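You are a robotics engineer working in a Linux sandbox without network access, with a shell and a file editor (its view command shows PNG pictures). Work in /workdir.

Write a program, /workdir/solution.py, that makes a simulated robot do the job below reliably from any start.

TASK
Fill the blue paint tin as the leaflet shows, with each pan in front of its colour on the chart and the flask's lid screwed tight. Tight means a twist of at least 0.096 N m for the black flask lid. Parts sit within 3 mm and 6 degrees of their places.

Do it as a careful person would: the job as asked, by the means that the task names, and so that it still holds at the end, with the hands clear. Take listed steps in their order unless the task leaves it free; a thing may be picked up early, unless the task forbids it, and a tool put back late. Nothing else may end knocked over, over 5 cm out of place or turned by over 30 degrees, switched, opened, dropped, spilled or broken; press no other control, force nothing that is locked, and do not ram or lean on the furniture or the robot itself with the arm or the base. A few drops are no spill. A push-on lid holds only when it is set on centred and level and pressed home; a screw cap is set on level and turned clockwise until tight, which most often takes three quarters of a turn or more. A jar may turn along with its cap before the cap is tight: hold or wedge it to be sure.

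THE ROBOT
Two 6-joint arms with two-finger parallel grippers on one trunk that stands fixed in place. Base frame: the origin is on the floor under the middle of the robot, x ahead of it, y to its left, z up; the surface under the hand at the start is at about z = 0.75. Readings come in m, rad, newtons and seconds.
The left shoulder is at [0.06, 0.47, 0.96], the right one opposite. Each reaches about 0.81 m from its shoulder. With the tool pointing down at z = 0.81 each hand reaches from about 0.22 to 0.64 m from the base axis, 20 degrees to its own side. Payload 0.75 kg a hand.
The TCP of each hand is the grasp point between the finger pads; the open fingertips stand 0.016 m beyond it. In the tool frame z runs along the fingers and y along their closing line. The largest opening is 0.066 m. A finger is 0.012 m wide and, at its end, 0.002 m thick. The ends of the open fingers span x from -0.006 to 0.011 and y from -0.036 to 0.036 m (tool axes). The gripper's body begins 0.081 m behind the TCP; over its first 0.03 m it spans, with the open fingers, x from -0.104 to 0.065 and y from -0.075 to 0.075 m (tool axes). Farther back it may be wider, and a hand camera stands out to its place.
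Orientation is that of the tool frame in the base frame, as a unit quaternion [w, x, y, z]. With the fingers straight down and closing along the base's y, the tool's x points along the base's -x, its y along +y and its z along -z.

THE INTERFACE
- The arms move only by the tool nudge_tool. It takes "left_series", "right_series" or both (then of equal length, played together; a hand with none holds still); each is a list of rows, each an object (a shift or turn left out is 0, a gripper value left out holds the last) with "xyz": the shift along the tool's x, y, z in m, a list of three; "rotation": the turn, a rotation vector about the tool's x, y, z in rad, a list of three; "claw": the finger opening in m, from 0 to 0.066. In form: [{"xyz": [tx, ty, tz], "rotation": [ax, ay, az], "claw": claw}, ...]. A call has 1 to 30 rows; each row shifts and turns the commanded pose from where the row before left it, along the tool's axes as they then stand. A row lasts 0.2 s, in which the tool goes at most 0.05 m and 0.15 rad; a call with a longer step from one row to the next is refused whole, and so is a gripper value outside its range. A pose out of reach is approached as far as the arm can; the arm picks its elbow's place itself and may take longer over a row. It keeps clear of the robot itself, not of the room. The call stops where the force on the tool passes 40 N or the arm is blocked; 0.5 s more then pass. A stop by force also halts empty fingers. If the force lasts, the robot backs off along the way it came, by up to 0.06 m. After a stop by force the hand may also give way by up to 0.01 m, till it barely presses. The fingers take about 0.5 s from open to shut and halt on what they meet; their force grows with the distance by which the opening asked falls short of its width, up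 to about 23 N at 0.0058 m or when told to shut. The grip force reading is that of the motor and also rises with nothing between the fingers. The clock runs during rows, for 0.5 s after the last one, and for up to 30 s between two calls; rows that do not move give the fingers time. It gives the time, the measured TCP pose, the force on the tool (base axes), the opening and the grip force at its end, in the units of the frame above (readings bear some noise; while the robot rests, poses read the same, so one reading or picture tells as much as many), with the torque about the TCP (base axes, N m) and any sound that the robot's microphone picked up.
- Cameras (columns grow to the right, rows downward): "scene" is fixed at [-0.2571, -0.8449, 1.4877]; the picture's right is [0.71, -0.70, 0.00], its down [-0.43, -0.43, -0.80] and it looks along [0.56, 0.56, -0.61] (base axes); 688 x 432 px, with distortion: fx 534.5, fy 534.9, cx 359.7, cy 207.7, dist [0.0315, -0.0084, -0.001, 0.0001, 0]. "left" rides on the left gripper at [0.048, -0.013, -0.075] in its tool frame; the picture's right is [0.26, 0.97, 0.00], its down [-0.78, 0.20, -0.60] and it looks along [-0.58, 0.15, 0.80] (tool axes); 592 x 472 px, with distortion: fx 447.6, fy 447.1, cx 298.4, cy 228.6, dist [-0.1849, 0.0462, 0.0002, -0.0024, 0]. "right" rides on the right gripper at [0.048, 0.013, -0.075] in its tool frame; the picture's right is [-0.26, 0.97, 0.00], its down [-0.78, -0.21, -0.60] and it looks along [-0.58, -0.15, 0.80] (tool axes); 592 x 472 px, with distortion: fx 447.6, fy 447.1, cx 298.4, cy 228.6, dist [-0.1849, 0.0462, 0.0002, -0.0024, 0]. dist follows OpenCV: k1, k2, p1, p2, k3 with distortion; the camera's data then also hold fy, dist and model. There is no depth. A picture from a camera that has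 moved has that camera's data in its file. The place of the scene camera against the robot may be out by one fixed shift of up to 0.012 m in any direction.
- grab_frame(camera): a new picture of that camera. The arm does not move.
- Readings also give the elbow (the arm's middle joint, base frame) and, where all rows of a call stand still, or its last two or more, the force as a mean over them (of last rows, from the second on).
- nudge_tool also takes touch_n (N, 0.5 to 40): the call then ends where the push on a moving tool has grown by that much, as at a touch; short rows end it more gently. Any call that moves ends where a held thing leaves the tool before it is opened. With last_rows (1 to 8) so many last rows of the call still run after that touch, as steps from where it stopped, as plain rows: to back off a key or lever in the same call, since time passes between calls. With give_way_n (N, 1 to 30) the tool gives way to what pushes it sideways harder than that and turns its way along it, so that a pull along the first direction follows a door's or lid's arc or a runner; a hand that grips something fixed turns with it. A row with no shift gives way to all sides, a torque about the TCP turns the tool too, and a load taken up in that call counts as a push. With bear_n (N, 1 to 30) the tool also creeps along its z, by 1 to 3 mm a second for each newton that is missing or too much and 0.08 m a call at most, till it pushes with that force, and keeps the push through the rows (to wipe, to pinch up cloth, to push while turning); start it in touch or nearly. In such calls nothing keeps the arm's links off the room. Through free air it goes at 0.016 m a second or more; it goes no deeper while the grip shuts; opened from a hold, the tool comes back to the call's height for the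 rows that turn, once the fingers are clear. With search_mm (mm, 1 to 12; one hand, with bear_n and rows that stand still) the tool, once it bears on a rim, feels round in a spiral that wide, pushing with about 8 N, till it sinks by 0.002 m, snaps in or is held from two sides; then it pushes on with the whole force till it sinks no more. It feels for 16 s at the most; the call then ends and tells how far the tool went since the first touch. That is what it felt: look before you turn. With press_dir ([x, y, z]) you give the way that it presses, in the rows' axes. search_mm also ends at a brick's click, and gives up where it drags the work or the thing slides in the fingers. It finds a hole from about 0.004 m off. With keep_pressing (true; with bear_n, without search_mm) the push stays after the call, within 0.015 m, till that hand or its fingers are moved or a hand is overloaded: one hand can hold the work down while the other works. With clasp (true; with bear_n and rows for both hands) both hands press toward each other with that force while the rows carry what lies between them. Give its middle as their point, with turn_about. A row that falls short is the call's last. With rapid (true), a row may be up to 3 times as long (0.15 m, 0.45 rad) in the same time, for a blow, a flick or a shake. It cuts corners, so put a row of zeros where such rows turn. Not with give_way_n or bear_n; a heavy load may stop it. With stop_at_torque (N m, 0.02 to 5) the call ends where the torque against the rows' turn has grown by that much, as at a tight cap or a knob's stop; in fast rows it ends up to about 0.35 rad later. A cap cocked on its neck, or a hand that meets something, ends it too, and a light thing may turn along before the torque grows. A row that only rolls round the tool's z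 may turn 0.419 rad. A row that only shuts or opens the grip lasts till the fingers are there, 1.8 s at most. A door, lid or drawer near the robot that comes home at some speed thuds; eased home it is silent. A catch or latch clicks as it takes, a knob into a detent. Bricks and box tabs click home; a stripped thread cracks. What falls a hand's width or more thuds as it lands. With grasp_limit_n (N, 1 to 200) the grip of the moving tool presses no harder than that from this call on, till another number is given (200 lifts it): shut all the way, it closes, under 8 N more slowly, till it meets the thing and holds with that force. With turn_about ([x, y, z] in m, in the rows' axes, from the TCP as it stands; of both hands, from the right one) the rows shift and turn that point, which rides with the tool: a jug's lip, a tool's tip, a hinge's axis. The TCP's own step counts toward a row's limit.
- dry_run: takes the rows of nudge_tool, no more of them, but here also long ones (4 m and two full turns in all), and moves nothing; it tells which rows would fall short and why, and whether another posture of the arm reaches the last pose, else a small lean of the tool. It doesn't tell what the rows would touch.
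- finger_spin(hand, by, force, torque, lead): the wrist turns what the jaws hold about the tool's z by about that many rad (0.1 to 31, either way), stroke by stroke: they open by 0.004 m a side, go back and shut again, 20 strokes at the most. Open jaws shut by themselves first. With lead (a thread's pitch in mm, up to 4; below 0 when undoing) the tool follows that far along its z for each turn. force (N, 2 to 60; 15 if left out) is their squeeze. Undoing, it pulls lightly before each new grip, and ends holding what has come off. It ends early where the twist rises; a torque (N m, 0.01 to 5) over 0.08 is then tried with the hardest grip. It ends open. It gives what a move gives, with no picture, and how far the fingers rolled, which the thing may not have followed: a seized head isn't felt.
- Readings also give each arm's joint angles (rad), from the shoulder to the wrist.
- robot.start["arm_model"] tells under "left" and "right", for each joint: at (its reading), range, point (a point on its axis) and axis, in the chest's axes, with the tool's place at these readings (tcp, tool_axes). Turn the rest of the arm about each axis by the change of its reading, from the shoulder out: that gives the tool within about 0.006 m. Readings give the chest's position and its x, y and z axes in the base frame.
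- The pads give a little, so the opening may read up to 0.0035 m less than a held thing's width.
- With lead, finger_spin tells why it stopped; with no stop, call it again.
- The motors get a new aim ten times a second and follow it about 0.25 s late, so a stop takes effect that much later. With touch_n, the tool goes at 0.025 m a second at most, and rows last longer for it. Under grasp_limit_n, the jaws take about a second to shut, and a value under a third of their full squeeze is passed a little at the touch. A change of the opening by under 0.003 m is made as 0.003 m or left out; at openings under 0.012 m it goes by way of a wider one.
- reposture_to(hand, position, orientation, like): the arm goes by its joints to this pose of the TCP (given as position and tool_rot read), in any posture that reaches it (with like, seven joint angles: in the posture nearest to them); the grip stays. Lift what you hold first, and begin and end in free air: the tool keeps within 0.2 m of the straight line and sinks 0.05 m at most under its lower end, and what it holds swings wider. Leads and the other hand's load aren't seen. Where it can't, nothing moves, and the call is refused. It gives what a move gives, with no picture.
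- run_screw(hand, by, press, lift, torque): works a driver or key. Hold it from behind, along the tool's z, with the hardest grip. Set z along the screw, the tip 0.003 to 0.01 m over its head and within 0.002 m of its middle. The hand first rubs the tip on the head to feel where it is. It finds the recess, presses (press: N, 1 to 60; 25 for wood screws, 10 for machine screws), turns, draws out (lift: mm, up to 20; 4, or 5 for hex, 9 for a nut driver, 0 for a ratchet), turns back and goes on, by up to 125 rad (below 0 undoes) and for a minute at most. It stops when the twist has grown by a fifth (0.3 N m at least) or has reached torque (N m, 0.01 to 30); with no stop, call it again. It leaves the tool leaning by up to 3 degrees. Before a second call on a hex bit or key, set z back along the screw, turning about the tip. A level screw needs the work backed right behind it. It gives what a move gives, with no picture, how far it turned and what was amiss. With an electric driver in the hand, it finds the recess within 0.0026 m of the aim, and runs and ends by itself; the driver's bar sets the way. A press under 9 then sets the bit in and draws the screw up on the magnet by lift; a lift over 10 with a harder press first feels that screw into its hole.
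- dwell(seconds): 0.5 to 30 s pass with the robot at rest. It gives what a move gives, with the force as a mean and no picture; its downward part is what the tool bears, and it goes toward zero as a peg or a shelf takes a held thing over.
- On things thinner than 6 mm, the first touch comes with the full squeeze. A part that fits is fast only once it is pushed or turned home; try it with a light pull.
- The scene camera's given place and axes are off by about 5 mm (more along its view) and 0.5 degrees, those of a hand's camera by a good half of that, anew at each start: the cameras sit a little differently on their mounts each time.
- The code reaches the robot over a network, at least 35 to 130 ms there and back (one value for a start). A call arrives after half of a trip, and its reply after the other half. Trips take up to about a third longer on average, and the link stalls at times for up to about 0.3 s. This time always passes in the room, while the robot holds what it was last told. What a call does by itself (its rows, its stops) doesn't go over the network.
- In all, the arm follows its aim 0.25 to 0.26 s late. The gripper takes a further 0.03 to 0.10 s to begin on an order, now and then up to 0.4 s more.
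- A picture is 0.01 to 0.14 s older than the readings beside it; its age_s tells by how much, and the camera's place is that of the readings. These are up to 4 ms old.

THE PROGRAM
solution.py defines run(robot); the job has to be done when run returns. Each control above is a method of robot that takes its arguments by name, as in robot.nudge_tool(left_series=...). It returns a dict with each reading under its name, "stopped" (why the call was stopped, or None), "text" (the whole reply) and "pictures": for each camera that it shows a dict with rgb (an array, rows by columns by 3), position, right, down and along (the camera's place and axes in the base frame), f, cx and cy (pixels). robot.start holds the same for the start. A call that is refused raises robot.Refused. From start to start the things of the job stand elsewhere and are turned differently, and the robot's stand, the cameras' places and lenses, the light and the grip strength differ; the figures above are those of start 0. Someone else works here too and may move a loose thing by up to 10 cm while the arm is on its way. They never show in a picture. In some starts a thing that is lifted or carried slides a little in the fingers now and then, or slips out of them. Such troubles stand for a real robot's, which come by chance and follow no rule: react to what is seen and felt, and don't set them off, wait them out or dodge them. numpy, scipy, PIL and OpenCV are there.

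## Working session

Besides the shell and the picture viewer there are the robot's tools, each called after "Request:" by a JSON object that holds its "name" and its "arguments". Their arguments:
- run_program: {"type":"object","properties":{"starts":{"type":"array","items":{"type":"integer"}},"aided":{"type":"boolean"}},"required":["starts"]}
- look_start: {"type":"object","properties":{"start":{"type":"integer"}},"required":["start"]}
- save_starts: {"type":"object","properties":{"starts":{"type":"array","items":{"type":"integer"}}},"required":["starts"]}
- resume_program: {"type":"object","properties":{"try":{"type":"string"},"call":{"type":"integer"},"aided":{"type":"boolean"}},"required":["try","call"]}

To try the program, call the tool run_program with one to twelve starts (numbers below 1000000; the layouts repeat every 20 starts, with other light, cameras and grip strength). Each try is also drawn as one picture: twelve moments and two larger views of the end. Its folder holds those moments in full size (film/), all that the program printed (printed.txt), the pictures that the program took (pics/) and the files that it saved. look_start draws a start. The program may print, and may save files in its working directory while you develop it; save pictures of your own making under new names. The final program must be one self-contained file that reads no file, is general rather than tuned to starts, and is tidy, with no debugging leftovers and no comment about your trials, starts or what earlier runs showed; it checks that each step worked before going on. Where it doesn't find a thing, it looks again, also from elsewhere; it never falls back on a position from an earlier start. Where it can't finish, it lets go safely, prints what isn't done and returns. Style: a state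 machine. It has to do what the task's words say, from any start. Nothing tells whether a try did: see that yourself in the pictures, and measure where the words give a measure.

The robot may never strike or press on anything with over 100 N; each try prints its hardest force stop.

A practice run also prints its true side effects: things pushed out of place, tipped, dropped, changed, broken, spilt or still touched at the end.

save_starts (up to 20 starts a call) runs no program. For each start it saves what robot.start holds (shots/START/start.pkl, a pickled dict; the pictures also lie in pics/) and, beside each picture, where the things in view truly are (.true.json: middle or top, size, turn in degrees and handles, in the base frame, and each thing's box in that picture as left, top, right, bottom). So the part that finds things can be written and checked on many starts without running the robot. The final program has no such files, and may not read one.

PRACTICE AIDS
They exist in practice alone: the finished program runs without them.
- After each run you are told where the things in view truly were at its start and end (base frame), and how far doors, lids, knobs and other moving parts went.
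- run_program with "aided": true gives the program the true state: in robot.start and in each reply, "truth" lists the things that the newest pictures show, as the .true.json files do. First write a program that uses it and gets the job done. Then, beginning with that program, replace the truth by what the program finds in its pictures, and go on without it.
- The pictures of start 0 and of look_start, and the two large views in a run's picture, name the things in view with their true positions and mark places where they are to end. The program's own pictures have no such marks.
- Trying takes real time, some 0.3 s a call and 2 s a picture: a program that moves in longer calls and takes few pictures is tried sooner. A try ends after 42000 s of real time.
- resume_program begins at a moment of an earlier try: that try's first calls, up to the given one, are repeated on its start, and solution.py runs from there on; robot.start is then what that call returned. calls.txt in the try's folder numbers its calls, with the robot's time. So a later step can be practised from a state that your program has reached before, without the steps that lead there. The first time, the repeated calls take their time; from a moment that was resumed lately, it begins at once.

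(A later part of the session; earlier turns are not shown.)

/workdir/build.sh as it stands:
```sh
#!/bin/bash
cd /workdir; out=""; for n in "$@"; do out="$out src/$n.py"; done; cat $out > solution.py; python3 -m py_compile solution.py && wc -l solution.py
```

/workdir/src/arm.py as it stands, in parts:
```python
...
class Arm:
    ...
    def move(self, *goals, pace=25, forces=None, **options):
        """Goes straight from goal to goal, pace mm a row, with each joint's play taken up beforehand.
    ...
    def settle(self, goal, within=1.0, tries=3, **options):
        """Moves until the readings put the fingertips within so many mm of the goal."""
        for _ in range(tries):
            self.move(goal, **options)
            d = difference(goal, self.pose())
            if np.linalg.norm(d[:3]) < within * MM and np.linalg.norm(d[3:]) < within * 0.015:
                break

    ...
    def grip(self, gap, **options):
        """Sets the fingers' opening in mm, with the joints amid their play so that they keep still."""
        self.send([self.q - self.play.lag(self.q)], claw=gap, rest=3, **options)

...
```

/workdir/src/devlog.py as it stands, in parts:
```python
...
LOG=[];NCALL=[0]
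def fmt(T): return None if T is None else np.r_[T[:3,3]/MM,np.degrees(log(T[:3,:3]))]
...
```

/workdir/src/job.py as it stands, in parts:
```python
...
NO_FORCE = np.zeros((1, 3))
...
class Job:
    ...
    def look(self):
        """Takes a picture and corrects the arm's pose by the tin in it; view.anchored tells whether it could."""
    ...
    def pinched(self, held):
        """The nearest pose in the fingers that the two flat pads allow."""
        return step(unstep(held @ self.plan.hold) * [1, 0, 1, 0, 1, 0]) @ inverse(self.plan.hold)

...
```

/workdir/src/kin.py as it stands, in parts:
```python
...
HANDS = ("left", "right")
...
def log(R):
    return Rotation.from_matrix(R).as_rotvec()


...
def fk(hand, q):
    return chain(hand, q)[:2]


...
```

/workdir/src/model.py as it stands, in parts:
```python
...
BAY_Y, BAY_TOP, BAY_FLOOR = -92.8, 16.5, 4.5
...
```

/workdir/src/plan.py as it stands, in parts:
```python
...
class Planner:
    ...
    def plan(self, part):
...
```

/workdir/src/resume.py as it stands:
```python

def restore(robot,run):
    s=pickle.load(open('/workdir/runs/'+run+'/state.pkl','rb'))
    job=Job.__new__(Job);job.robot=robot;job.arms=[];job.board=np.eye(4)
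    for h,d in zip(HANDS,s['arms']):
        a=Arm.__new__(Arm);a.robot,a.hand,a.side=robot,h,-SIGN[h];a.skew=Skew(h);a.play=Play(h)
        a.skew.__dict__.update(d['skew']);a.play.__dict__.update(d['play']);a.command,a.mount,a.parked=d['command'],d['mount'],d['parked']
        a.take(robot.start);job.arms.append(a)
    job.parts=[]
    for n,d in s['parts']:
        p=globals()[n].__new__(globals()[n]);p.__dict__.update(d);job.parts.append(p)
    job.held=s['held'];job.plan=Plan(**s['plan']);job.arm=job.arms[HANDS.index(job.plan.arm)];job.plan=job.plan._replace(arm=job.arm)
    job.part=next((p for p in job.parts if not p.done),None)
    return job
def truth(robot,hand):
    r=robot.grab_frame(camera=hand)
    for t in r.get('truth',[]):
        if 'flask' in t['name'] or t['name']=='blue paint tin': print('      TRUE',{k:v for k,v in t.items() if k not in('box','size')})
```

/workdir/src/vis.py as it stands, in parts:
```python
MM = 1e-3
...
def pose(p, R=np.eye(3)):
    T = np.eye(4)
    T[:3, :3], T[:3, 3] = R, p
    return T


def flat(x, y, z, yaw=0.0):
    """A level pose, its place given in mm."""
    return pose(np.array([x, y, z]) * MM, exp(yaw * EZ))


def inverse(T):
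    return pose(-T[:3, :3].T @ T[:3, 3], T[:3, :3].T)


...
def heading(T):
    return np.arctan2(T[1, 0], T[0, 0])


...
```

Request:
{"name": "resume_program", "arguments": {"try": "013_start2", "call": 69, "aided": true}}

```text
start 2: the program ran to its end; ended at 200 s after 72 calls; force stops 0; side effects: flask lid is still touched; picture: runs/014_start2/film.png
truly, at the start (base frame, m): yellow paint pan middle [0.383, -0.175, 0.762], turned -85.0 degrees; orange paint pan middle [0.443, 0.215, 0.762], turned -97.0 degrees; red paint pan middle [0.443, -0.115, 0.762], turned -87.0 degrees; purple paint pan middle [0.383, 0.275, 0.762], turned -90.0 degrees; blue paint pan middle [0.383, -0.115, 0.762], turned -94.0 degrees; teal paint pan middle [0.443, 0.275, 0.762], turned -82.0 degrees; green paint pan middle [0.368, 0.197, 0.762], turned 58.0 degrees; brown paint pan middle [0.443, -0.175, 0.762], turned -84.0 degrees; red travel brush middle [0.517, 0.258, 0.77], turned -32.0 degrees; square water flask middle [0.517, -0.125, 0.774], turned -90.0 degrees; black flask lid middle [0.517, -0.195, 0.763], turned -90.0 degrees; blue paint tin middle [0.402, 0.05, 0.769], turned -90.0 degrees; paint parts board middle [0.455, 0.05, 0.761], turned -90.0 degrees; paint tin lid middle [0.506, 0.05, 0.762], turned to 180.0 degrees (shut 0.0, open 180.0); paint rag middle [0.683, 0.122, 0.759], its own corners [[0.762, 0.178, 0.754], [0.776, 0.094, 0.753], [0.624, 0.027, 0.753], [0.599, 0.191, 0.754]], 80% lying open
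truly, at the end (base frame, m): yellow paint pan middle [0.383, -0.175, 0.762], turned -85.0 degrees; orange paint pan middle [0.443, 0.215, 0.762], turned -97.0 degrees; red paint pan middle [0.443, -0.115, 0.762], turned -87.0 degrees; purple paint pan middle [0.383, 0.275, 0.762], turned -90.0 degrees; blue paint pan middle [0.383, -0.115, 0.762], turned -94.0 degrees; teal paint pan middle [0.443, 0.275, 0.762], turned -82.0 degrees; green paint pan middle [0.368, 0.197, 0.762], turned 58.0 degrees; brown paint pan middle [0.443, -0.175, 0.762], turned -84.0 degrees; red travel brush middle [0.517, 0.258, 0.77], turned -8.0 degrees; square water flask middle [0.401, -0.043, 0.778], turned 0.0 degrees; black flask lid middle [0.401, -0.043, 0.795], turned 91.0 degrees; blue paint tin middle [0.402, 0.05, 0.769], turned -90.0 degrees; paint parts board middle [0.455, 0.05, 0.761], turned -90.0 degrees; paint tin lid middle [0.506, 0.049, 0.762], turned to 180.0 degrees (shut 0.0, open 180.0); watercolour block middle [0.69, -0.065, 0.754], turned -90.0 degrees; paint rag middle [0.683, 0.122, 0.759], its own corners [[0.762, 0.178, 0.754], [0.776, 0.094, 0.753], [0.624, 0.027, 0.753], [0.599, 0.191, 0.754]], 80% lying open
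truly, parts that move: paint tin lid turns from 0 (shut) to 180 (open) degrees: 180 at the start, 180 to 180 on the way, 180 at the end
] lag6 -5.7 F [6.4, 9.1, -3.3] M [0.1, 0.0, 0.14] gap 0.0269
2 120 [  -0.2  -91.8   32.     0.2    0.1 -119.9] lag6 -7.3 F [1.4, 3.0, 0.2] M [0.13, -0.09, 0.16] gap 0.0269
      TRUE {'name': 'square water flask', 'centre': [0.402, -0.043, 0.778], 'yaw': 0.0, 'tilt': 0, 'foot_top_z': [0.76, 0.797]}
      TRUE {'name': 'black flask lid', 'centre': [0.402, -0.043, 0.796], 'yaw': 152.0, 'tilt': 0, 'foot_top_z': [0.789, 0.802]}
      TRUE {'name': 'blue paint tin', 'centre': [0.402, 0.05, 0.769], 'yaw': -90.0, 'tilt': 0, 'foot_top_z': [0.756, 0.782]}
2 135 [  -0.2  -92.    31.9    0.     0.  -134.8] lag6 -9.1 F [-3.0, -2.5, 3.9] M [0.15, -0.06, 0.12] gap 0.0269
2 150 [   0.4  -92.1   31.8    0.     0.1 -149.8] lag6 -10.8 F [6.7, 9.8, -2.2] M [0.08, -0.06, 0.16] gap 0.0269
2 165 [   0.3  -92.4   31.8    0.3    0.1 -165. ] lag6 -4.5 F [8.0, 8.1, -2.7] M [0.09, -0.01, 0.12] gap 0.0269
2 180 [  0.6 -92.4  31.7  -0.2  -0.2 179.9] lag6 -4.4 F [-1.5, -2.3, 4.8] M [0.09, -0.04, 0.12] gap 0.0269
      TRUE {'name': 'square water flask', 'centre': [0.401, -0.043, 0.778], 'yaw': -1.0, 'tilt': 0, 'foot_top_z': [0.76, 0.797]}
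      TRUE {'name': 'black flask lid', 'centre': [0.401, -0.043, 0.795], 'yaw': 91.0, 'tilt': 0, 'foot_top_z': [0.788, 0.802]}
      TRUE {'name': 'blue paint tin', 'centre': [0.402, 0.05, 0.769], 'yaw': -90.0, 'tilt': 0, 'foot_top_z': [0.756, 0.782]}
   look 5 right True [-0.2 -0.1 -0.1  0.3  0.1 -0.2] t 189.1
      TRUE {'name': 'square water flask', 'centre': [0.401, -0.043, 0.778], 'yaw': -1.0, 'tilt': 0, 'foot_top_z': [0.76, 0.797]}
      TRUE {'name': 'black flask lid', 'centre': [0.401, -0.043, 0.795], 'yaw': 91.0, 'tilt': 0, 'foot_top_z': [0.788, 0.802]}
      TRUE {'name': 'blue paint tin', 'centre': [0.402, 0.05, 0.769], 'yaw': -90.0, 'tilt': 0, 'foot_top_z': [0.756, 0.782]}
     move 10 [ 0.3 -0.3  0.6 -2.1 -1.3 -1.2] q3 1.07
   look 6 right True [-0.2 -0.1 -0.1 -0.3  0.7 -0.1] t 198.4
     fit flask lid 0.89 [  0.4 -92.7  31.6  -0.1   0.   -0.1]
     fit flask lid 0.89 [  0.3 -92.6  31.6   1.1   0.   -0.1]
      TRUE {'name': 'square water flask', 'centre': [0.401, -0.043, 0.778], 'yaw': 0.0, 'tilt': 0, 'foot_top_z': [0.76, 0.797]}
      TRUE {'name': 'black flask lid', 'centre': [0.401, -0.043, 0.795], 'yaw': 91.0, 'tilt': 0, 'foot_top_z': [0.788, 0.802]}
      TRUE {'name': 'blue paint tin', 'centre': [0.402, 0.05, 0.769], 'yaw': -90.0, 'tilt': 0, 'foot_top_z': [0.756, 0.782]}
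   look 7 right True [-0.1 -0.1 -0.1 -0.2  0.3 -0.1] t 200.2
```

```bash
cd /workdir; grep -v "water flask\|paint tin" runs/014_start2/printed.txt | cut -c1-170
```

```text
      TRUE {'name': 'black flask lid', 'centre': [0.401, -0.044, 0.799], 'yaw': -90.0, 'tilt': 2, 'foot_top_z': [0.792, 0.807]}
[  0.3 -92.4  35.6   1.7   1.4   0.3]
0 15 [ -0.3 -92.2  35.1   0.3   0.  -15.3] lag6 -3.3 F [-10.2, -12.7, 2.4] M [0.11, 0.03, 0.17] gap 0.0269
0 30 [ -0.4 -92.3  34.8   0.1  -0.2 -30. ] lag6 -5.0 F [-9.5, -14.5, 2.7] M [0.12, 0.04, 0.13] gap 0.0269
0 45 [ -0.1 -92.3  34.9   0.1   0.  -45.1] lag6 -4.7 F [-10.5, -13.7, 3.0] M [0.06, 0.03, 0.15] gap 0.0269
0 60 [ -0.4 -92.1  34.8   0.   -0.1 -59.8] lag6 -8.4 F [-3.0, -2.5, 3.6] M [0.12, -0.03, 0.11] gap 0.0269
      TRUE {'name': 'black flask lid', 'centre': [0.401, -0.043, 0.799], 'yaw': -150.0, 'tilt': 1, 'foot_top_z': [0.792, 0.805]}
0 75 [ -0.4 -92.2  34.5   0.3   0.1 -75.1] lag6 -5.2 F [7.4, 11.1, 4.1] M [-0.12, 0.09, 0.11] gap 0.0269
0 90 [ -0.2 -91.8  34.2   0.2   0.1 -90. ] lag6 -6.2 F [4.5, 5.9, 7.4] M [-0.02, 0.01, 0.11] gap 0.0269
0 105 [  -0.6  -91.8   34.3    0.3   -0.  -104.6] lag6 -9.7 F [9.7, 13.5, -1.0] M [-0.12, 0.12, 0.12] gap 0.0269
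0 120 [  -0.3  -91.5   33.7    0.2    0.2 -120.1] lag6 -4.4 F [4.4, 5.1, 6.6] M [-0.06, 0.04, 0.12] gap 0.0269
      TRUE {'name': 'black flask lid', 'centre': [0.401, -0.043, 0.798], 'yaw': 150.0, 'tilt': 0, 'foot_top_z': [0.791, 0.805]}
0 135 [  -0.3  -92.    34.2    0.2    0.3 -134.9] lag6 -8.7 F [11.0, 15.2, -3.9] M [-0.04, -0.01, 0.15] gap 0.0269
0 150 [  -0.6  -91.8   33.6    0.1    0.3 -149.8] lag6 -10.2 F [7.3, 10.0, 5.7] M [-0.13, 0.08, 0.18] gap 0.0269
0 165 [  -0.2  -91.8   33.5    0.1    0.3 -164.8] lag6 -9.9 F [-1.3, -2.2, 5.1] M [0.04, -0.12, 0.15] gap 0.0269
0 180 [   0.1  -91.7   33.2    0.1    0.3 -179.8] lag6 -9.4 F [8.0, 9.4, 5.5] M [-0.14, 0.09, 0.16] gap 0.0269
      TRUE {'name': 'black flask lid', 'centre': [0.401, -0.044, 0.798], 'yaw': 90.0, 'tilt': 0, 'foot_top_z': [0.791, 0.804]}
   look 1 right True [ 0.2 -1.5  0.7 -2.3  0.7  1.8] t 122.9
      TRUE {'name': 'black flask lid', 'centre': [0.401, -0.044, 0.798], 'yaw': 90.0, 'tilt': 0, 'foot_top_z': [0.791, 0.804]}
     move 10 [ 0.1 -1.2  0.3  2.3  0.2  3.8] q3 1.06
     move 10 [ 1.  -0.1 -0.1  2.6  0.4 -4.5] q3 1.05
   look 2 right True [ 0.2 -0.   0.2 -0.  -0.2  1. ] t 133.7
     fit flask lid 0.0 None
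     fit flask lid 0.0 None
1 15 [  1.1 -93.4  34.4   0.    0.1 -14.9] lag6 -11.3 F [-2.1, -2.4, 4.2] M [-0.02, 0.01, 0.12] gap 0.0269
1 30 [  1.1 -93.2  34.2   0.   -0.2 -29.6] lag6 -13.0 F [-1.8, -2.4, 4.7] M [-0.09, -0.17, 0.18] gap 0.0269
1 45 [  0.7 -93.3  34.1  -0.    0.1 -45.2] lag6 -4.4 F [-1.8, -2.6, 4.2] M [0.08, 0.01, 0.15] gap 0.0269
1 60 [  0.1 -93.1  33.8  -0.2  -0.1 -60. ] lag6 -5.6 F [-2.1, -2.1, 5.4] M [0.05, -0.08, 0.11] gap 0.0269
      TRUE {'name': 'black flask lid', 'centre': [0.401, -0.044, 0.798], 'yaw': 31.0, 'tilt': 1, 'foot_top_z': [0.79, 0.805]}
1 75 [ -0.5 -93.1  33.9  -0.1   0.1 -75.1] lag6 -5.6 F [6.3, 7.2, -2.1] M [-0.12, 0.1, 0.14] gap 0.0269
1 90 [ -0.7 -92.8  33.3  -0.1  -0.  -90. ] lag6 -4.8 F [3.1, 4.5, 3.7] M [0.02, 0.0, 0.14] gap 0.0269
1 105 [  -0.7  -92.6   33.4   -0.     0.2 -104.8] lag6 -11.4 F [9.9, 12.0, -0.7] M [-0.15, 0.18, 0.16] gap 0.0269
1 120 [  -0.5  -92.5   33.    -0.2    0.1 -119.7] lag6 -12.5 F [3.9, 3.3, 2.3] M [-0.09, 0.07, 0.14] gap 0.0269
      TRUE {'name': 'black flask lid', 'centre': [0.401, -0.044, 0.797], 'yaw': -29.0, 'tilt': 1, 'foot_top_z': [0.79, 0.804]}
1 135 [  -0.5  -92.6   33.1   -0.1    0.1 -134.9] lag6 -8.0 F [10.6, 11.6, -2.0] M [-0.2, 0.15, 0.19] gap 0.0269
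1 150 [  -0.7  -92.8   33.3   -0.1    0.1 -150. ] lag6 -7.2 F [1.8, -0.1, -3.4] M [0.14, -0.04, 0.14] gap 0.0269
1 165 [  -0.   -92.4   32.5    0.1    0.3 -165.1] lag6 -7.0 F [4.7, 4.5, 7.8] M [-0.09, 0.16, 0.12] gap 0.0269
1 180 [   0.2  -92.1   32.6   -0.1    0.2 -179.7] lag6 -12.4 F [-0.1, -0.4, 5.7] M [-0.01, 0.09, 0.16] gap 0.0269
      TRUE {'name': 'black flask lid', 'centre': [0.401, -0.043, 0.796], 'yaw': -89.0, 'tilt': 0, 'foot_top_z': [0.789, 0.803]}
   look 3 right True [-0.2 -0.1 -0.1  0.4  0.3 -0.2] t 155.3
      TRUE {'name': 'black flask lid', 'centre': [0.401, -0.043, 0.796], 'yaw': -89.0, 'tilt': 0, 'foot_top_z': [0.789, 0.803]}
     move 10 [ 0.1 -2.2  0.6 -2.6  3.9  0.7] q3 1.06
     move 10 [ 1.8 -0.1  1.6  3.2 -1.   0.8] q3 1.05
     move 10 [ 0.4 -1.4 -0.8 -4.5  5.7 -1.4] q3 1.05
   look 4 right True [-0.1 -0.2 -0.1 -0.3  0.5  0.4] t 167.4
     fit flask lid 0.89 [  0.2 -92.6  32.9  -0.2   0.3  -0.1]
     fit flask lid 0.89 [  0.2 -92.6  33.    0.5   0.3  -0.1]
2 15 [  0.3 -92.9  32.7  -0.3   0.1 -14.9] lag6 -7.7 F [6.5, 8.4, -2.0] M [-0.05, 0.14, 0.12] gap 0.0269
2 30 [ -0.1 -93.2  32.6   0.2  -0.  -30.1] lag6 -6.1 F [4.8, 6.9, -1.7] M [0.06, 0.0, 0.16] gap 0.0269
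2 45 [ -0.2 -93.1  32.6   0.2  -0.1 -45. ] lag6 -5.5 F [-10.7, -11.7, 2.5] M [-0.03, 0.13, 0.15] gap 0.0269
2 60 [ -0.4 -92.5  32.3  -0.1   0.1 -60.2] lag6 -4.2 F [-11.7, -15.3, 3.5] M [0.12, 0.0, 0.12] gap 0.0269
      TRUE {'name': 'black flask lid', 'centre': [0.401, -0.043, 0.796], 'yaw': -148.0, 'tilt': 0, 'foot_top_z': [0.789, 0.803]}
2 75 [ -0.3 -92.1  32.2   0.1   0.1 -74.8] lag6 -10.0 F [7.4, 9.4, 4.8] M [-0.19, 0.24, 0.12] gap 0.0269
2 90 [ -0.4 -91.8  32.2   0.    0.1 -89.7] lag6 -11.4 F [-1.7, -0.9, 5.2] M [0.1, 0.0, 0.13] gap 0.0269
2 105 [  -0.3  -91.8   32.3    0.1    0.  -104.9] lag6 -5.7 F [6.4, 9.1, -3.3] M [0.1, 0.0, 0.14] gap 0.0269
2 120 [  -0.2  -91.8   32.     0.2    0.1 -119.9] lag6 -7.3 F [1.4, 3.0, 0.2] M [0.13, -0.09, 0.16] gap 0.0269
      TRUE {'name': 'black flask lid', 'centre': [0.402, -0.043, 0.796], 'yaw': 152.0, 'tilt': 0, 'foot_top_z': [0.789, 0.802]}
2 135 [  -0.2  -92.    31.9    0.     0.  -134.8] lag6 -9.1 F [-3.0, -2.5, 3.9] M [0.15, -0.06, 0.12] gap 0.0269
2 150 [   0.4  -92.1   31.8    0.     0.1 -149.8] lag6 -10.8 F [6.7, 9.8, -2.2] M [0.08, -0.06, 0.16] gap 0.0269
2 165 [   0.3  -92.4   31.8    0.3    0.1 -165. ] lag6 -4.5 F [8.0, 8.1, -2.7] M [0.09, -0.01, 0.12] gap 0.0269
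2 180 [  0.6 -92.4  31.7  -0.2  -0.2 179.9] lag6 -4.4 F [-1.5, -2.3, 4.8] M [0.09, -0.04, 0.12] gap 0.0269
      TRUE {'name': 'black flask lid', 'centre': [0.401, -0.043, 0.795], 'yaw': 91.0, 'tilt': 0, 'foot_top_z': [0.788, 0.802]}
   look 5 right True [-0.2 -0.1 -0.1  0.3  0.1 -0.2] t 189.1
      TRUE {'name': 'black flask lid', 'centre': [0.401, -0.043, 0.795], 'yaw': 91.0, 'tilt': 0, 'foot_top_z': [0.788, 0.802]}
     move 10 [ 0.3 -0.3  0.6 -2.1 -1.3 -1.2] q3 1.07
   look 6 right True [-0.2 -0.1 -0.1 -0.3  0.7 -0.1] t 198.4
     fit flask lid 0.89 [  0.4 -92.7  31.6  -0.1   0.   -0.1]
     fit flask lid 0.89 [  0.3 -92.6  31.6   1.1   0.   -0.1]
      TRUE {'name': 'black flask lid', 'centre': [0.401, -0.043, 0.795], 'yaw': 91.0, 'tilt': 0, 'foot_top_z': [0.788, 0.802]}
   look 7 right True [-0.1 -0.1 -0.1 -0.2  0.3 -0.1] t 200.2
```

```bash
cd /workdir; tail -8 runs/014_start2/calls.txt; cat >> src/resume.py <<'E'
def catch_up(job,run):
    for e in pickle.load(open('/workdir/runs/'+run+'/log.pkl','rb')):
        if 'aims' in e:
            a=job.arms[HANDS.index(e['h'])];a.command=pose(*fk(a.hand,e['aims'][-1]));a.play.state=e['play']
            if 'E' in e: a.command=e['E']@a.command
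E
cat > src/exp8.py <<'E'

def run(robot):
    job=restore(robot,'013_start2');arm=job.arm;part=job.part;catch_up(job,'014_start2')
    job.held=job.pinched(inverse(job.plan.hold))
    job.look()
    print(fmt(arm.pose()@job.held))
    try:
      for stroke in range(3):
        a=0;high=0
        while a<200:
            a+=2 if high else 10
            T=arm.pose()@job.held
            goal=flat(0,BAY_Y,T[2,3]/MM-2,-np.radians(a)+heading(job.plan.goal))
            arm.move(goal@inverse(job.held),pace=11,forces=NO_FORCE)
            r=arm.reply;aim=LOG[-1]['aims'][-1]
            print(stroke,a,fmt(arm.pose()@job.held),'lag6 %.1f'%((arm.q-aim)[5]*1000),'F',r['right_ft_force'],'M',r['right_wrist_torque'],'gap',r['right_finger_gap'])
            if r['right_wrist_torque'][2]>0.22 or high: high+=1
            if high and high%2 or a%60==0: truth(robot,'right')
            if high>12: break
        else:
            z=(arm.pose()@job.held)[2,3]/MM
            arm.grip(38)
            arm.settle(flat(0,BAY_Y,z,heading(job.plan.goal))@inverse(job.held),1.2,pace=10)
            job.look();arm.grip(0)
            continue
        break
      truth(robot,'right');job.look()
    finally: pickle.dump(LOG,open('log.pkl','wb'))
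E
./build.sh kin vis model arm find plan job devlog resume exp8
```

```text
134 189.5 s grab_frame
135 190.9 s nudge_tool
136 197.6 s nudge_tool
137 198.4 s nudge_tool
138 198.6 s grab_frame
139 200.2 s nudge_tool
140 200.3 s grab_frame
141 200.4 s grab_frame
1509 solution.py
```

Request:
{"name": "resume_program", "arguments": {"try": "014_start2", "call": 139, "aided": true}}

```text
start 2: the program ran to its end; ended at 241 s after 42 calls; force stops 0; side effects: flask lid is still touched; picture: runs/015_start2/film.png
truly, at the start (base frame, m): yellow paint pan middle [0.383, -0.175, 0.762], turned -85.0 degrees; orange paint pan middle [0.443, 0.215, 0.762], turned -97.0 degrees; red paint pan middle [0.443, -0.115, 0.762], turned -87.0 degrees; purple paint pan middle [0.383, 0.275, 0.762], turned -90.0 degrees; blue paint pan middle [0.383, -0.115, 0.762], turned -94.0 degrees; teal paint pan middle [0.443, 0.275, 0.762], turned -82.0 degrees; green paint pan middle [0.368, 0.197, 0.762], turned 58.0 degrees; brown paint pan middle [0.443, -0.175, 0.762], turned -84.0 degrees; red travel brush middle [0.517, 0.258, 0.77], turned -32.0 degrees; square water flask middle [0.517, -0.125, 0.774], turned -90.0 degrees; black flask lid middle [0.517, -0.195, 0.763], turned -90.0 degrees; blue paint tin middle [0.402, 0.05, 0.769], turned -90.0 degrees; paint parts board middle [0.455, 0.05, 0.761], turned -90.0 degrees; paint tin lid middle [0.506, 0.05, 0.762], turned to 180.0 degrees (shut 0.0, open 180.0); paint rag middle [0.683, 0.122, 0.759], its own corners [[0.762, 0.178, 0.754], [0.776, 0.094, 0.753], [0.624, 0.027, 0.753], [0.599, 0.191, 0.754]], 80% lying open
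truly, at the end (base frame, m): yellow paint pan middle [0.383, -0.175, 0.762], turned -85.0 degrees; orange paint pan middle [0.443, 0.215, 0.762], turned -97.0 degrees; red paint pan middle [0.443, -0.115, 0.762], turned -87.0 degrees; purple paint pan middle [0.383, 0.275, 0.762], turned -90.0 degrees; blue paint pan middle [0.383, -0.115, 0.762], turned -94.0 degrees; teal paint pan middle [0.443, 0.275, 0.762], turned -82.0 degrees; green paint pan middle [0.368, 0.197, 0.762], turned 58.0 degrees; brown paint pan middle [0.443, -0.175, 0.762], turned -84.0 degrees; red travel brush middle [0.517, 0.258, 0.77], turned 5.0 degrees; square water flask middle [0.401, -0.044, 0.778], turned -2.0 degrees; black flask lid middle [0.401, -0.044, 0.794], turned -92.0 degrees; blue paint tin middle [0.402, 0.049, 0.769], turned -90.0 degrees; paint parts board middle [0.455, 0.05, 0.761], turned -90.0 degrees; paint tin lid middle [0.506, 0.048, 0.762], turned to 180.0 degrees (shut 0.0, open 180.0); watercolour block middle [0.69, -0.065, 0.754], turned -90.0 degrees; paint rag middle [0.683, 0.122, 0.759], its own corners [[0.762, 0.178, 0.754], [0.776, 0.094, 0.753], [0.624, 0.027, 0.753], [0.599, 0.191, 0.754]], 80% lying open
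truly, parts that move: paint tin lid turns from 0 (shut) to 180 (open) degrees: 180 at the start, 180 to 180 on the way, 180 at the end
[0.76, 0.797]}
      TRUE {'name': 'black flask lid', 'centre': [0.401, -0.044, 0.794], 'yaw': -90.0, 'tilt': 0, 'foot_top_z': [0.787, 0.801]}
      TRUE {'name': 'blue paint tin', 'centre': [0.402, 0.049, 0.769], 'yaw': -90.0, 'tilt': 0, 'foot_top_z': [0.756, 0.782]}
0 184 [  0.6 -89.3  28.9  -0.3  -1.1 176.7] lag6 -19.9 F [4.1, 5.8, 4.6] M [0.07, -0.12, 0.39] gap 0.0269
0 186 [  0.6 -89.7  28.8  -0.3  -0.9 174.4] lag6 -14.4 F [4.3, 5.4, 4.7] M [0.07, -0.1, 0.41] gap 0.0269
      TRUE {'name': 'square water flask', 'centre': [0.401, -0.044, 0.778], 'yaw': -2.0, 'tilt': 0, 'foot_top_z': [0.76, 0.797]}
      TRUE {'name': 'black flask lid', 'centre': [0.401, -0.044, 0.794], 'yaw': -92.0, 'tilt': 0, 'foot_top_z': [0.787, 0.801]}
      TRUE {'name': 'blue paint tin', 'centre': [0.402, 0.049, 0.769], 'yaw': -90.0, 'tilt': 0, 'foot_top_z': [0.756, 0.782]}
0 188 [  0.6 -90.1  29.   -0.2  -0.8 172.6] lag6 -17.2 F [-1.0, -0.3, 2.9] M [0.21, -0.1, 0.39] gap 0.0269
0 190 [  0.6 -90.2  28.8  -0.2  -0.8 170.8] lag6 -22.0 F [9.2, 12.3, 3.6] M [-0.07, 0.09, 0.38] gap 0.0269
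      TRUE {'name': 'square water flask', 'centre': [0.401, -0.044, 0.778], 'yaw': -2.0, 'tilt': 0, 'foot_top_z': [0.76, 0.797]}
      TRUE {'name': 'black flask lid', 'centre': [0.401, -0.044, 0.794], 'yaw': -92.0, 'tilt': 0, 'foot_top_z': [0.787, 0.801]}
      TRUE {'name': 'blue paint tin', 'centre': [0.402, 0.049, 0.769], 'yaw': -90.0, 'tilt': 0, 'foot_top_z': [0.756, 0.782]}
0 192 [  0.8 -90.6  28.8  -0.2  -0.7 168.9] lag6 -23.5 F [-1.8, -1.8, 4.2] M [0.18, -0.11, 0.4] gap 0.0269
0 194 [  0.6 -91.   28.8  -0.2  -0.7 166.8] lag6 -21.1 F [9.0, 9.7, 4.7] M [-0.07, 0.05, 0.48] gap 0.0265
      TRUE {'name': 'square water flask', 'centre': [0.401, -0.044, 0.778], 'yaw': -2.0, 'tilt': 0, 'foot_top_z': [0.76, 0.797]}
      TRUE {'name': 'black flask lid', 'centre': [0.401, -0.044, 0.794], 'yaw': -92.0, 'tilt': 0, 'foot_top_z': [0.787, 0.801]}
      TRUE {'name': 'blue paint tin', 'centre': [0.402, 0.049, 0.769], 'yaw': -90.0, 'tilt': 0, 'foot_top_z': [0.756, 0.782]}
      TRUE {'name': 'square water flask', 'centre': [0.401, -0.044, 0.778], 'yaw': -2.0, 'tilt': 0, 'foot_top_z': [0.76, 0.797]}
      TRUE {'name': 'black flask lid', 'centre': [0.401, -0.044, 0.794], 'yaw': -92.0, 'tilt': 0, 'foot_top_z': [0.787, 0.801]}
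      TRUE {'name': 'blue paint tin', 'centre': [0.402, 0.049, 0.769], 'yaw': -90.0, 'tilt': 0, 'foot_top_z': [0.756, 0.782]}
   look 2 right True [-0.4 -0.9  0.4 -3.4 -0.7  5.9] t 240.8
```

```bash
cd /workdir; grep -v "water flask" runs/015_start2/printed.txt | cut -c1-170
```

```text
   look 1 right True [-0.3 -0.4 -0.3 -1.   0.9  0.3] t 200.2
[  0.1 -94.8  30.7  -0.1  -0.1  -0.1]
0 10 [ -0.1 -94.7  30.2  -0.5   0.2  -9.8] lag6 -10.8 F [-10.7, -16.1, 3.8] M [-0.01, -0.12, 0.22] gap 0.0269
0 20 [ -0.7 -94.8  29.8  -0.3   0.1 -20. ] lag6 -8.0 F [-2.4, -4.1, 7.5] M [0.09, 0.04, 0.1] gap 0.0269
0 30 [ -0.7 -94.5  29.7  -0.5   0.3 -30.1] lag6 -7.3 F [-13.7, -17.7, 5.9] M [0.06, 0.0, 0.11] gap 0.0269
0 40 [ -1.2 -94.2  29.8  -0.5   0.2 -39.8] lag6 -9.7 F [-9.8, -11.8, 5.6] M [0.0, 0.08, 0.11] gap 0.0269
0 50 [ -1.5 -93.5  30.1  -0.4   0.3 -50.1] lag6 -5.7 F [-2.8, -3.8, 6.3] M [-0.12, 0.12, 0.15] gap 0.0269
0 60 [ -1.7 -92.6  30.5  -0.4   0.2 -59.9] lag6 -7.4 F [-1.8, -3.1, 6.8] M [-0.14, 0.16, 0.12] gap 0.0269
      TRUE {'name': 'black flask lid', 'centre': [0.402, -0.042, 0.795], 'yaw': 32.0, 'tilt': 0, 'foot_top_z': [0.788, 0.802]}
      TRUE {'name': 'blue paint tin', 'centre': [0.402, 0.05, 0.769], 'yaw': -90.0, 'tilt': 0, 'foot_top_z': [0.756, 0.782]}
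0 70 [ -1.8 -92.   30.8  -0.1   0.2 -69.7] lag6 -9.4 F [10.1, 13.1, -2.0] M [-0.16, 0.1, 0.19] gap 0.0269
0 80 [ -2.  -91.2  30.5  -0.1   0.1 -79.8] lag6 -7.8 F [3.4, 5.2, 7.8] M [-0.19, 0.18, 0.16] gap 0.0269
0 90 [ -2.  -90.8  30.3   0.1   0.1 -89.6] lag6 -9.0 F [8.9, 13.2, -1.2] M [-0.15, 0.13, 0.15] gap 0.0269
0 100 [ -2.1 -90.2  30.3  -0.    0.1 -99.5] lag6 -11.0 F [3.5, 6.2, 1.1] M [-0.12, 0.11, 0.17] gap 0.0269
0 110 [  -2.   -89.9   30.5    0.2    0.2 -109.4] lag6 -11.7 F [4.6, 6.5, -3.8] M [0.1, -0.07, 0.16] gap 0.0269
0 120 [  -1.9  -89.6   30.3    0.2    0.3 -119.4] lag6 -11.8 F [7.1, 10.2, -3.3] M [0.0, -0.01, 0.15] gap 0.0269
      TRUE {'name': 'black flask lid', 'centre': [0.402, -0.043, 0.794], 'yaw': -28.0, 'tilt': 0, 'foot_top_z': [0.788, 0.801]}
      TRUE {'name': 'blue paint tin', 'centre': [0.402, 0.05, 0.769], 'yaw': -90.0, 'tilt': 0, 'foot_top_z': [0.756, 0.782]}
0 130 [  -1.6  -89.2   29.8    0.2    0.3 -129.4] lag6 -12.0 F [11.0, 16.1, -4.3] M [-0.06, 0.04, 0.17] gap 0.0269
0 140 [  -1.4  -88.9   29.8    0.2    0.4 -139.5] lag6 -10.0 F [11.4, 15.1, -3.7] M [-0.02, 0.07, 0.13] gap 0.0269
0 150 [  -1.1  -88.9   29.7    0.6    0.7 -149.7] lag6 -8.5 F [10.8, 15.4, -3.0] M [-0.04, 0.01, 0.17] gap 0.0269
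0 160 [  -0.7  -88.8   29.5    0.5    0.7 -159.6] lag6 -10.8 F [5.0, 6.9, 3.9] M [-0.07, 0.02, 0.19] gap 0.0269
0 170 [   0.1  -89.    29.7    0.6    1.  -169.4] lag6 -14.8 F [10.0, 14.8, -4.1] M [0.16, -0.14, 0.29] gap 0.0269
      TRUE {'name': 'black flask lid', 'centre': [0.402, -0.043, 0.794], 'yaw': -78.0, 'tilt': 1, 'foot_top_z': [0.787, 0.801]}
      TRUE {'name': 'blue paint tin', 'centre': [0.402, 0.05, 0.769], 'yaw': -90.0, 'tilt': 0, 'foot_top_z': [0.756, 0.782]}
0 172 [  -0.   -89.2   29.2    0.6    1.  -171.4] lag6 -14.6 F [3.7, 6.5, 4.2] M [-0.04, -0.03, 0.3] gap 0.0269
0 174 [   0.1  -89.2   29.1    0.5    1.1 -173.3] lag6 -17.1 F [4.0, 6.1, 3.1] M [0.04, -0.03, 0.31] gap 0.0269
      TRUE {'name': 'black flask lid', 'centre': [0.401, -0.044, 0.794], 'yaw': -82.0, 'tilt': 1, 'foot_top_z': [0.787, 0.801]}
      TRUE {'name': 'blue paint tin', 'centre': [0.402, 0.049, 0.769], 'yaw': -90.0, 'tilt': 0, 'foot_top_z': [0.756, 0.782]}
0 176 [   0.2  -89.2   29.1    0.5    1.  -175.3] lag6 -16.9 F [3.7, 6.1, 3.8] M [0.04, -0.08, 0.35] gap 0.0269
0 178 [   0.3  -89.3   29.1    0.4    1.1 -177.5] lag6 -14.0 F [4.4, 5.6, 4.4] M [0.01, -0.09, 0.35] gap 0.0269
      TRUE {'name': 'black flask lid', 'centre': [0.401, -0.044, 0.794], 'yaw': -86.0, 'tilt': 1, 'foot_top_z': [0.787, 0.801]}
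      TRUE {'name': 'blue paint tin', 'centre': [0.402, 0.049, 0.769], 'yaw': -90.0, 'tilt': 0, 'foot_top_z': [0.756, 0.782]}
0 180 [   0.4  -89.3   28.9    0.5    1.1 -179.5] lag6 -15.1 F [4.2, 4.9, 5.0] M [0.0, -0.1, 0.38] gap 0.0269
      TRUE {'name': 'black flask lid', 'centre': [0.401, -0.044, 0.794], 'yaw': -88.0, 'tilt': 1, 'foot_top_z': [0.787, 0.801]}
      TRUE {'name': 'blue paint tin', 'centre': [0.402, 0.049, 0.769], 'yaw': -90.0, 'tilt': 0, 'foot_top_z': [0.756, 0.782]}
0 182 [  0.5 -89.3  28.9  -0.4  -1.1 178.6] lag6 -17.3 F [3.6, 7.1, 6.2] M [-0.06, -0.03, 0.35] gap 0.0269
      TRUE {'name': 'black flask lid', 'centre': [0.401, -0.044, 0.794], 'yaw': -90.0, 'tilt': 0, 'foot_top_z': [0.787, 0.801]}
      TRUE {'name': 'blue paint tin', 'centre': [0.402, 0.049, 0.769], 'yaw': -90.0, 'tilt': 0, 'foot_top_z': [0.756, 0.782]}
0 184 [  0.6 -89.3  28.9  -0.3  -1.1 176.7] lag6 -19.9 F [4.1, 5.8, 4.6] M [0.07, -0.12, 0.39] gap 0.0269
0 186 [  0.6 -89.7  28.8  -0.3  -0.9 174.4] lag6 -14.4 F [4.3, 5.4, 4.7] M [0.07, -0.1, 0.41] gap 0.0269
      TRUE {'name': 'black flask lid', 'centre': [0.401, -0.044, 0.794], 'yaw': -92.0, 'tilt': 0, 'foot_top_z': [0.787, 0.801]}
      TRUE {'name': 'blue paint tin', 'centre': [0.402, 0.049, 0.769], 'yaw': -90.0, 'tilt': 0, 'foot_top_z': [0.756, 0.782]}
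0 188 [  0.6 -90.1  29.   -0.2  -0.8 172.6] lag6 -17.2 F [-1.0, -0.3, 2.9] M [0.21, -0.1, 0.39] gap 0.0269
0 190 [  0.6 -90.2  28.8  -0.2  -0.8 170.8] lag6 -22.0 F [9.2, 12.3, 3.6] M [-0.07, 0.09, 0.38] gap 0.0269
      TRUE {'name': 'black flask lid', 'centre': [0.401, -0.044, 0.794], 'yaw': -92.0, 'tilt': 0, 'foot_top_z': [0.787, 0.801]}
      TRUE {'name': 'blue paint tin', 'centre': [0.402, 0.049, 0.769], 'yaw': -90.0, 'tilt': 0, 'foot_top_z': [0.756, 0.782]}
0 192 [  0.8 -90.6  28.8  -0.2  -0.7 168.9] lag6 -23.5 F [-1.8, -1.8, 4.2] M [0.18, -0.11, 0.4] gap 0.0269
0 194 [  0.6 -91.   28.8  -0.2  -0.7 166.8] lag6 -21.1 F [9.0, 9.7, 4.7] M [-0.07, 0.05, 0.48] gap 0.0265
      TRUE {'name': 'black flask lid', 'centre': [0.401, -0.044, 0.794], 'yaw': -92.0, 'tilt': 0, 'foot_top_z': [0.787, 0.801]}
      TRUE {'name': 'blue paint tin', 'centre': [0.402, 0.049, 0.769], 'yaw': -90.0, 'tilt': 0, 'foot_top_z': [0.756, 0.782]}
      TRUE {'name': 'black flask lid', 'centre': [0.401, -0.044, 0.794], 'yaw': -92.0, 'tilt': 0, 'foot_top_z': [0.787, 0.801]}
      TRUE {'name': 'blue paint tin', 'centre': [0.402, 0.049, 0.769], 'yaw': -90.0, 'tilt': 0, 'foot_top_z': [0.756, 0.782]}
   look 2 right True [-0.4 -0.9  0.4 -3.4 -0.7  5.9] t 240.8
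```

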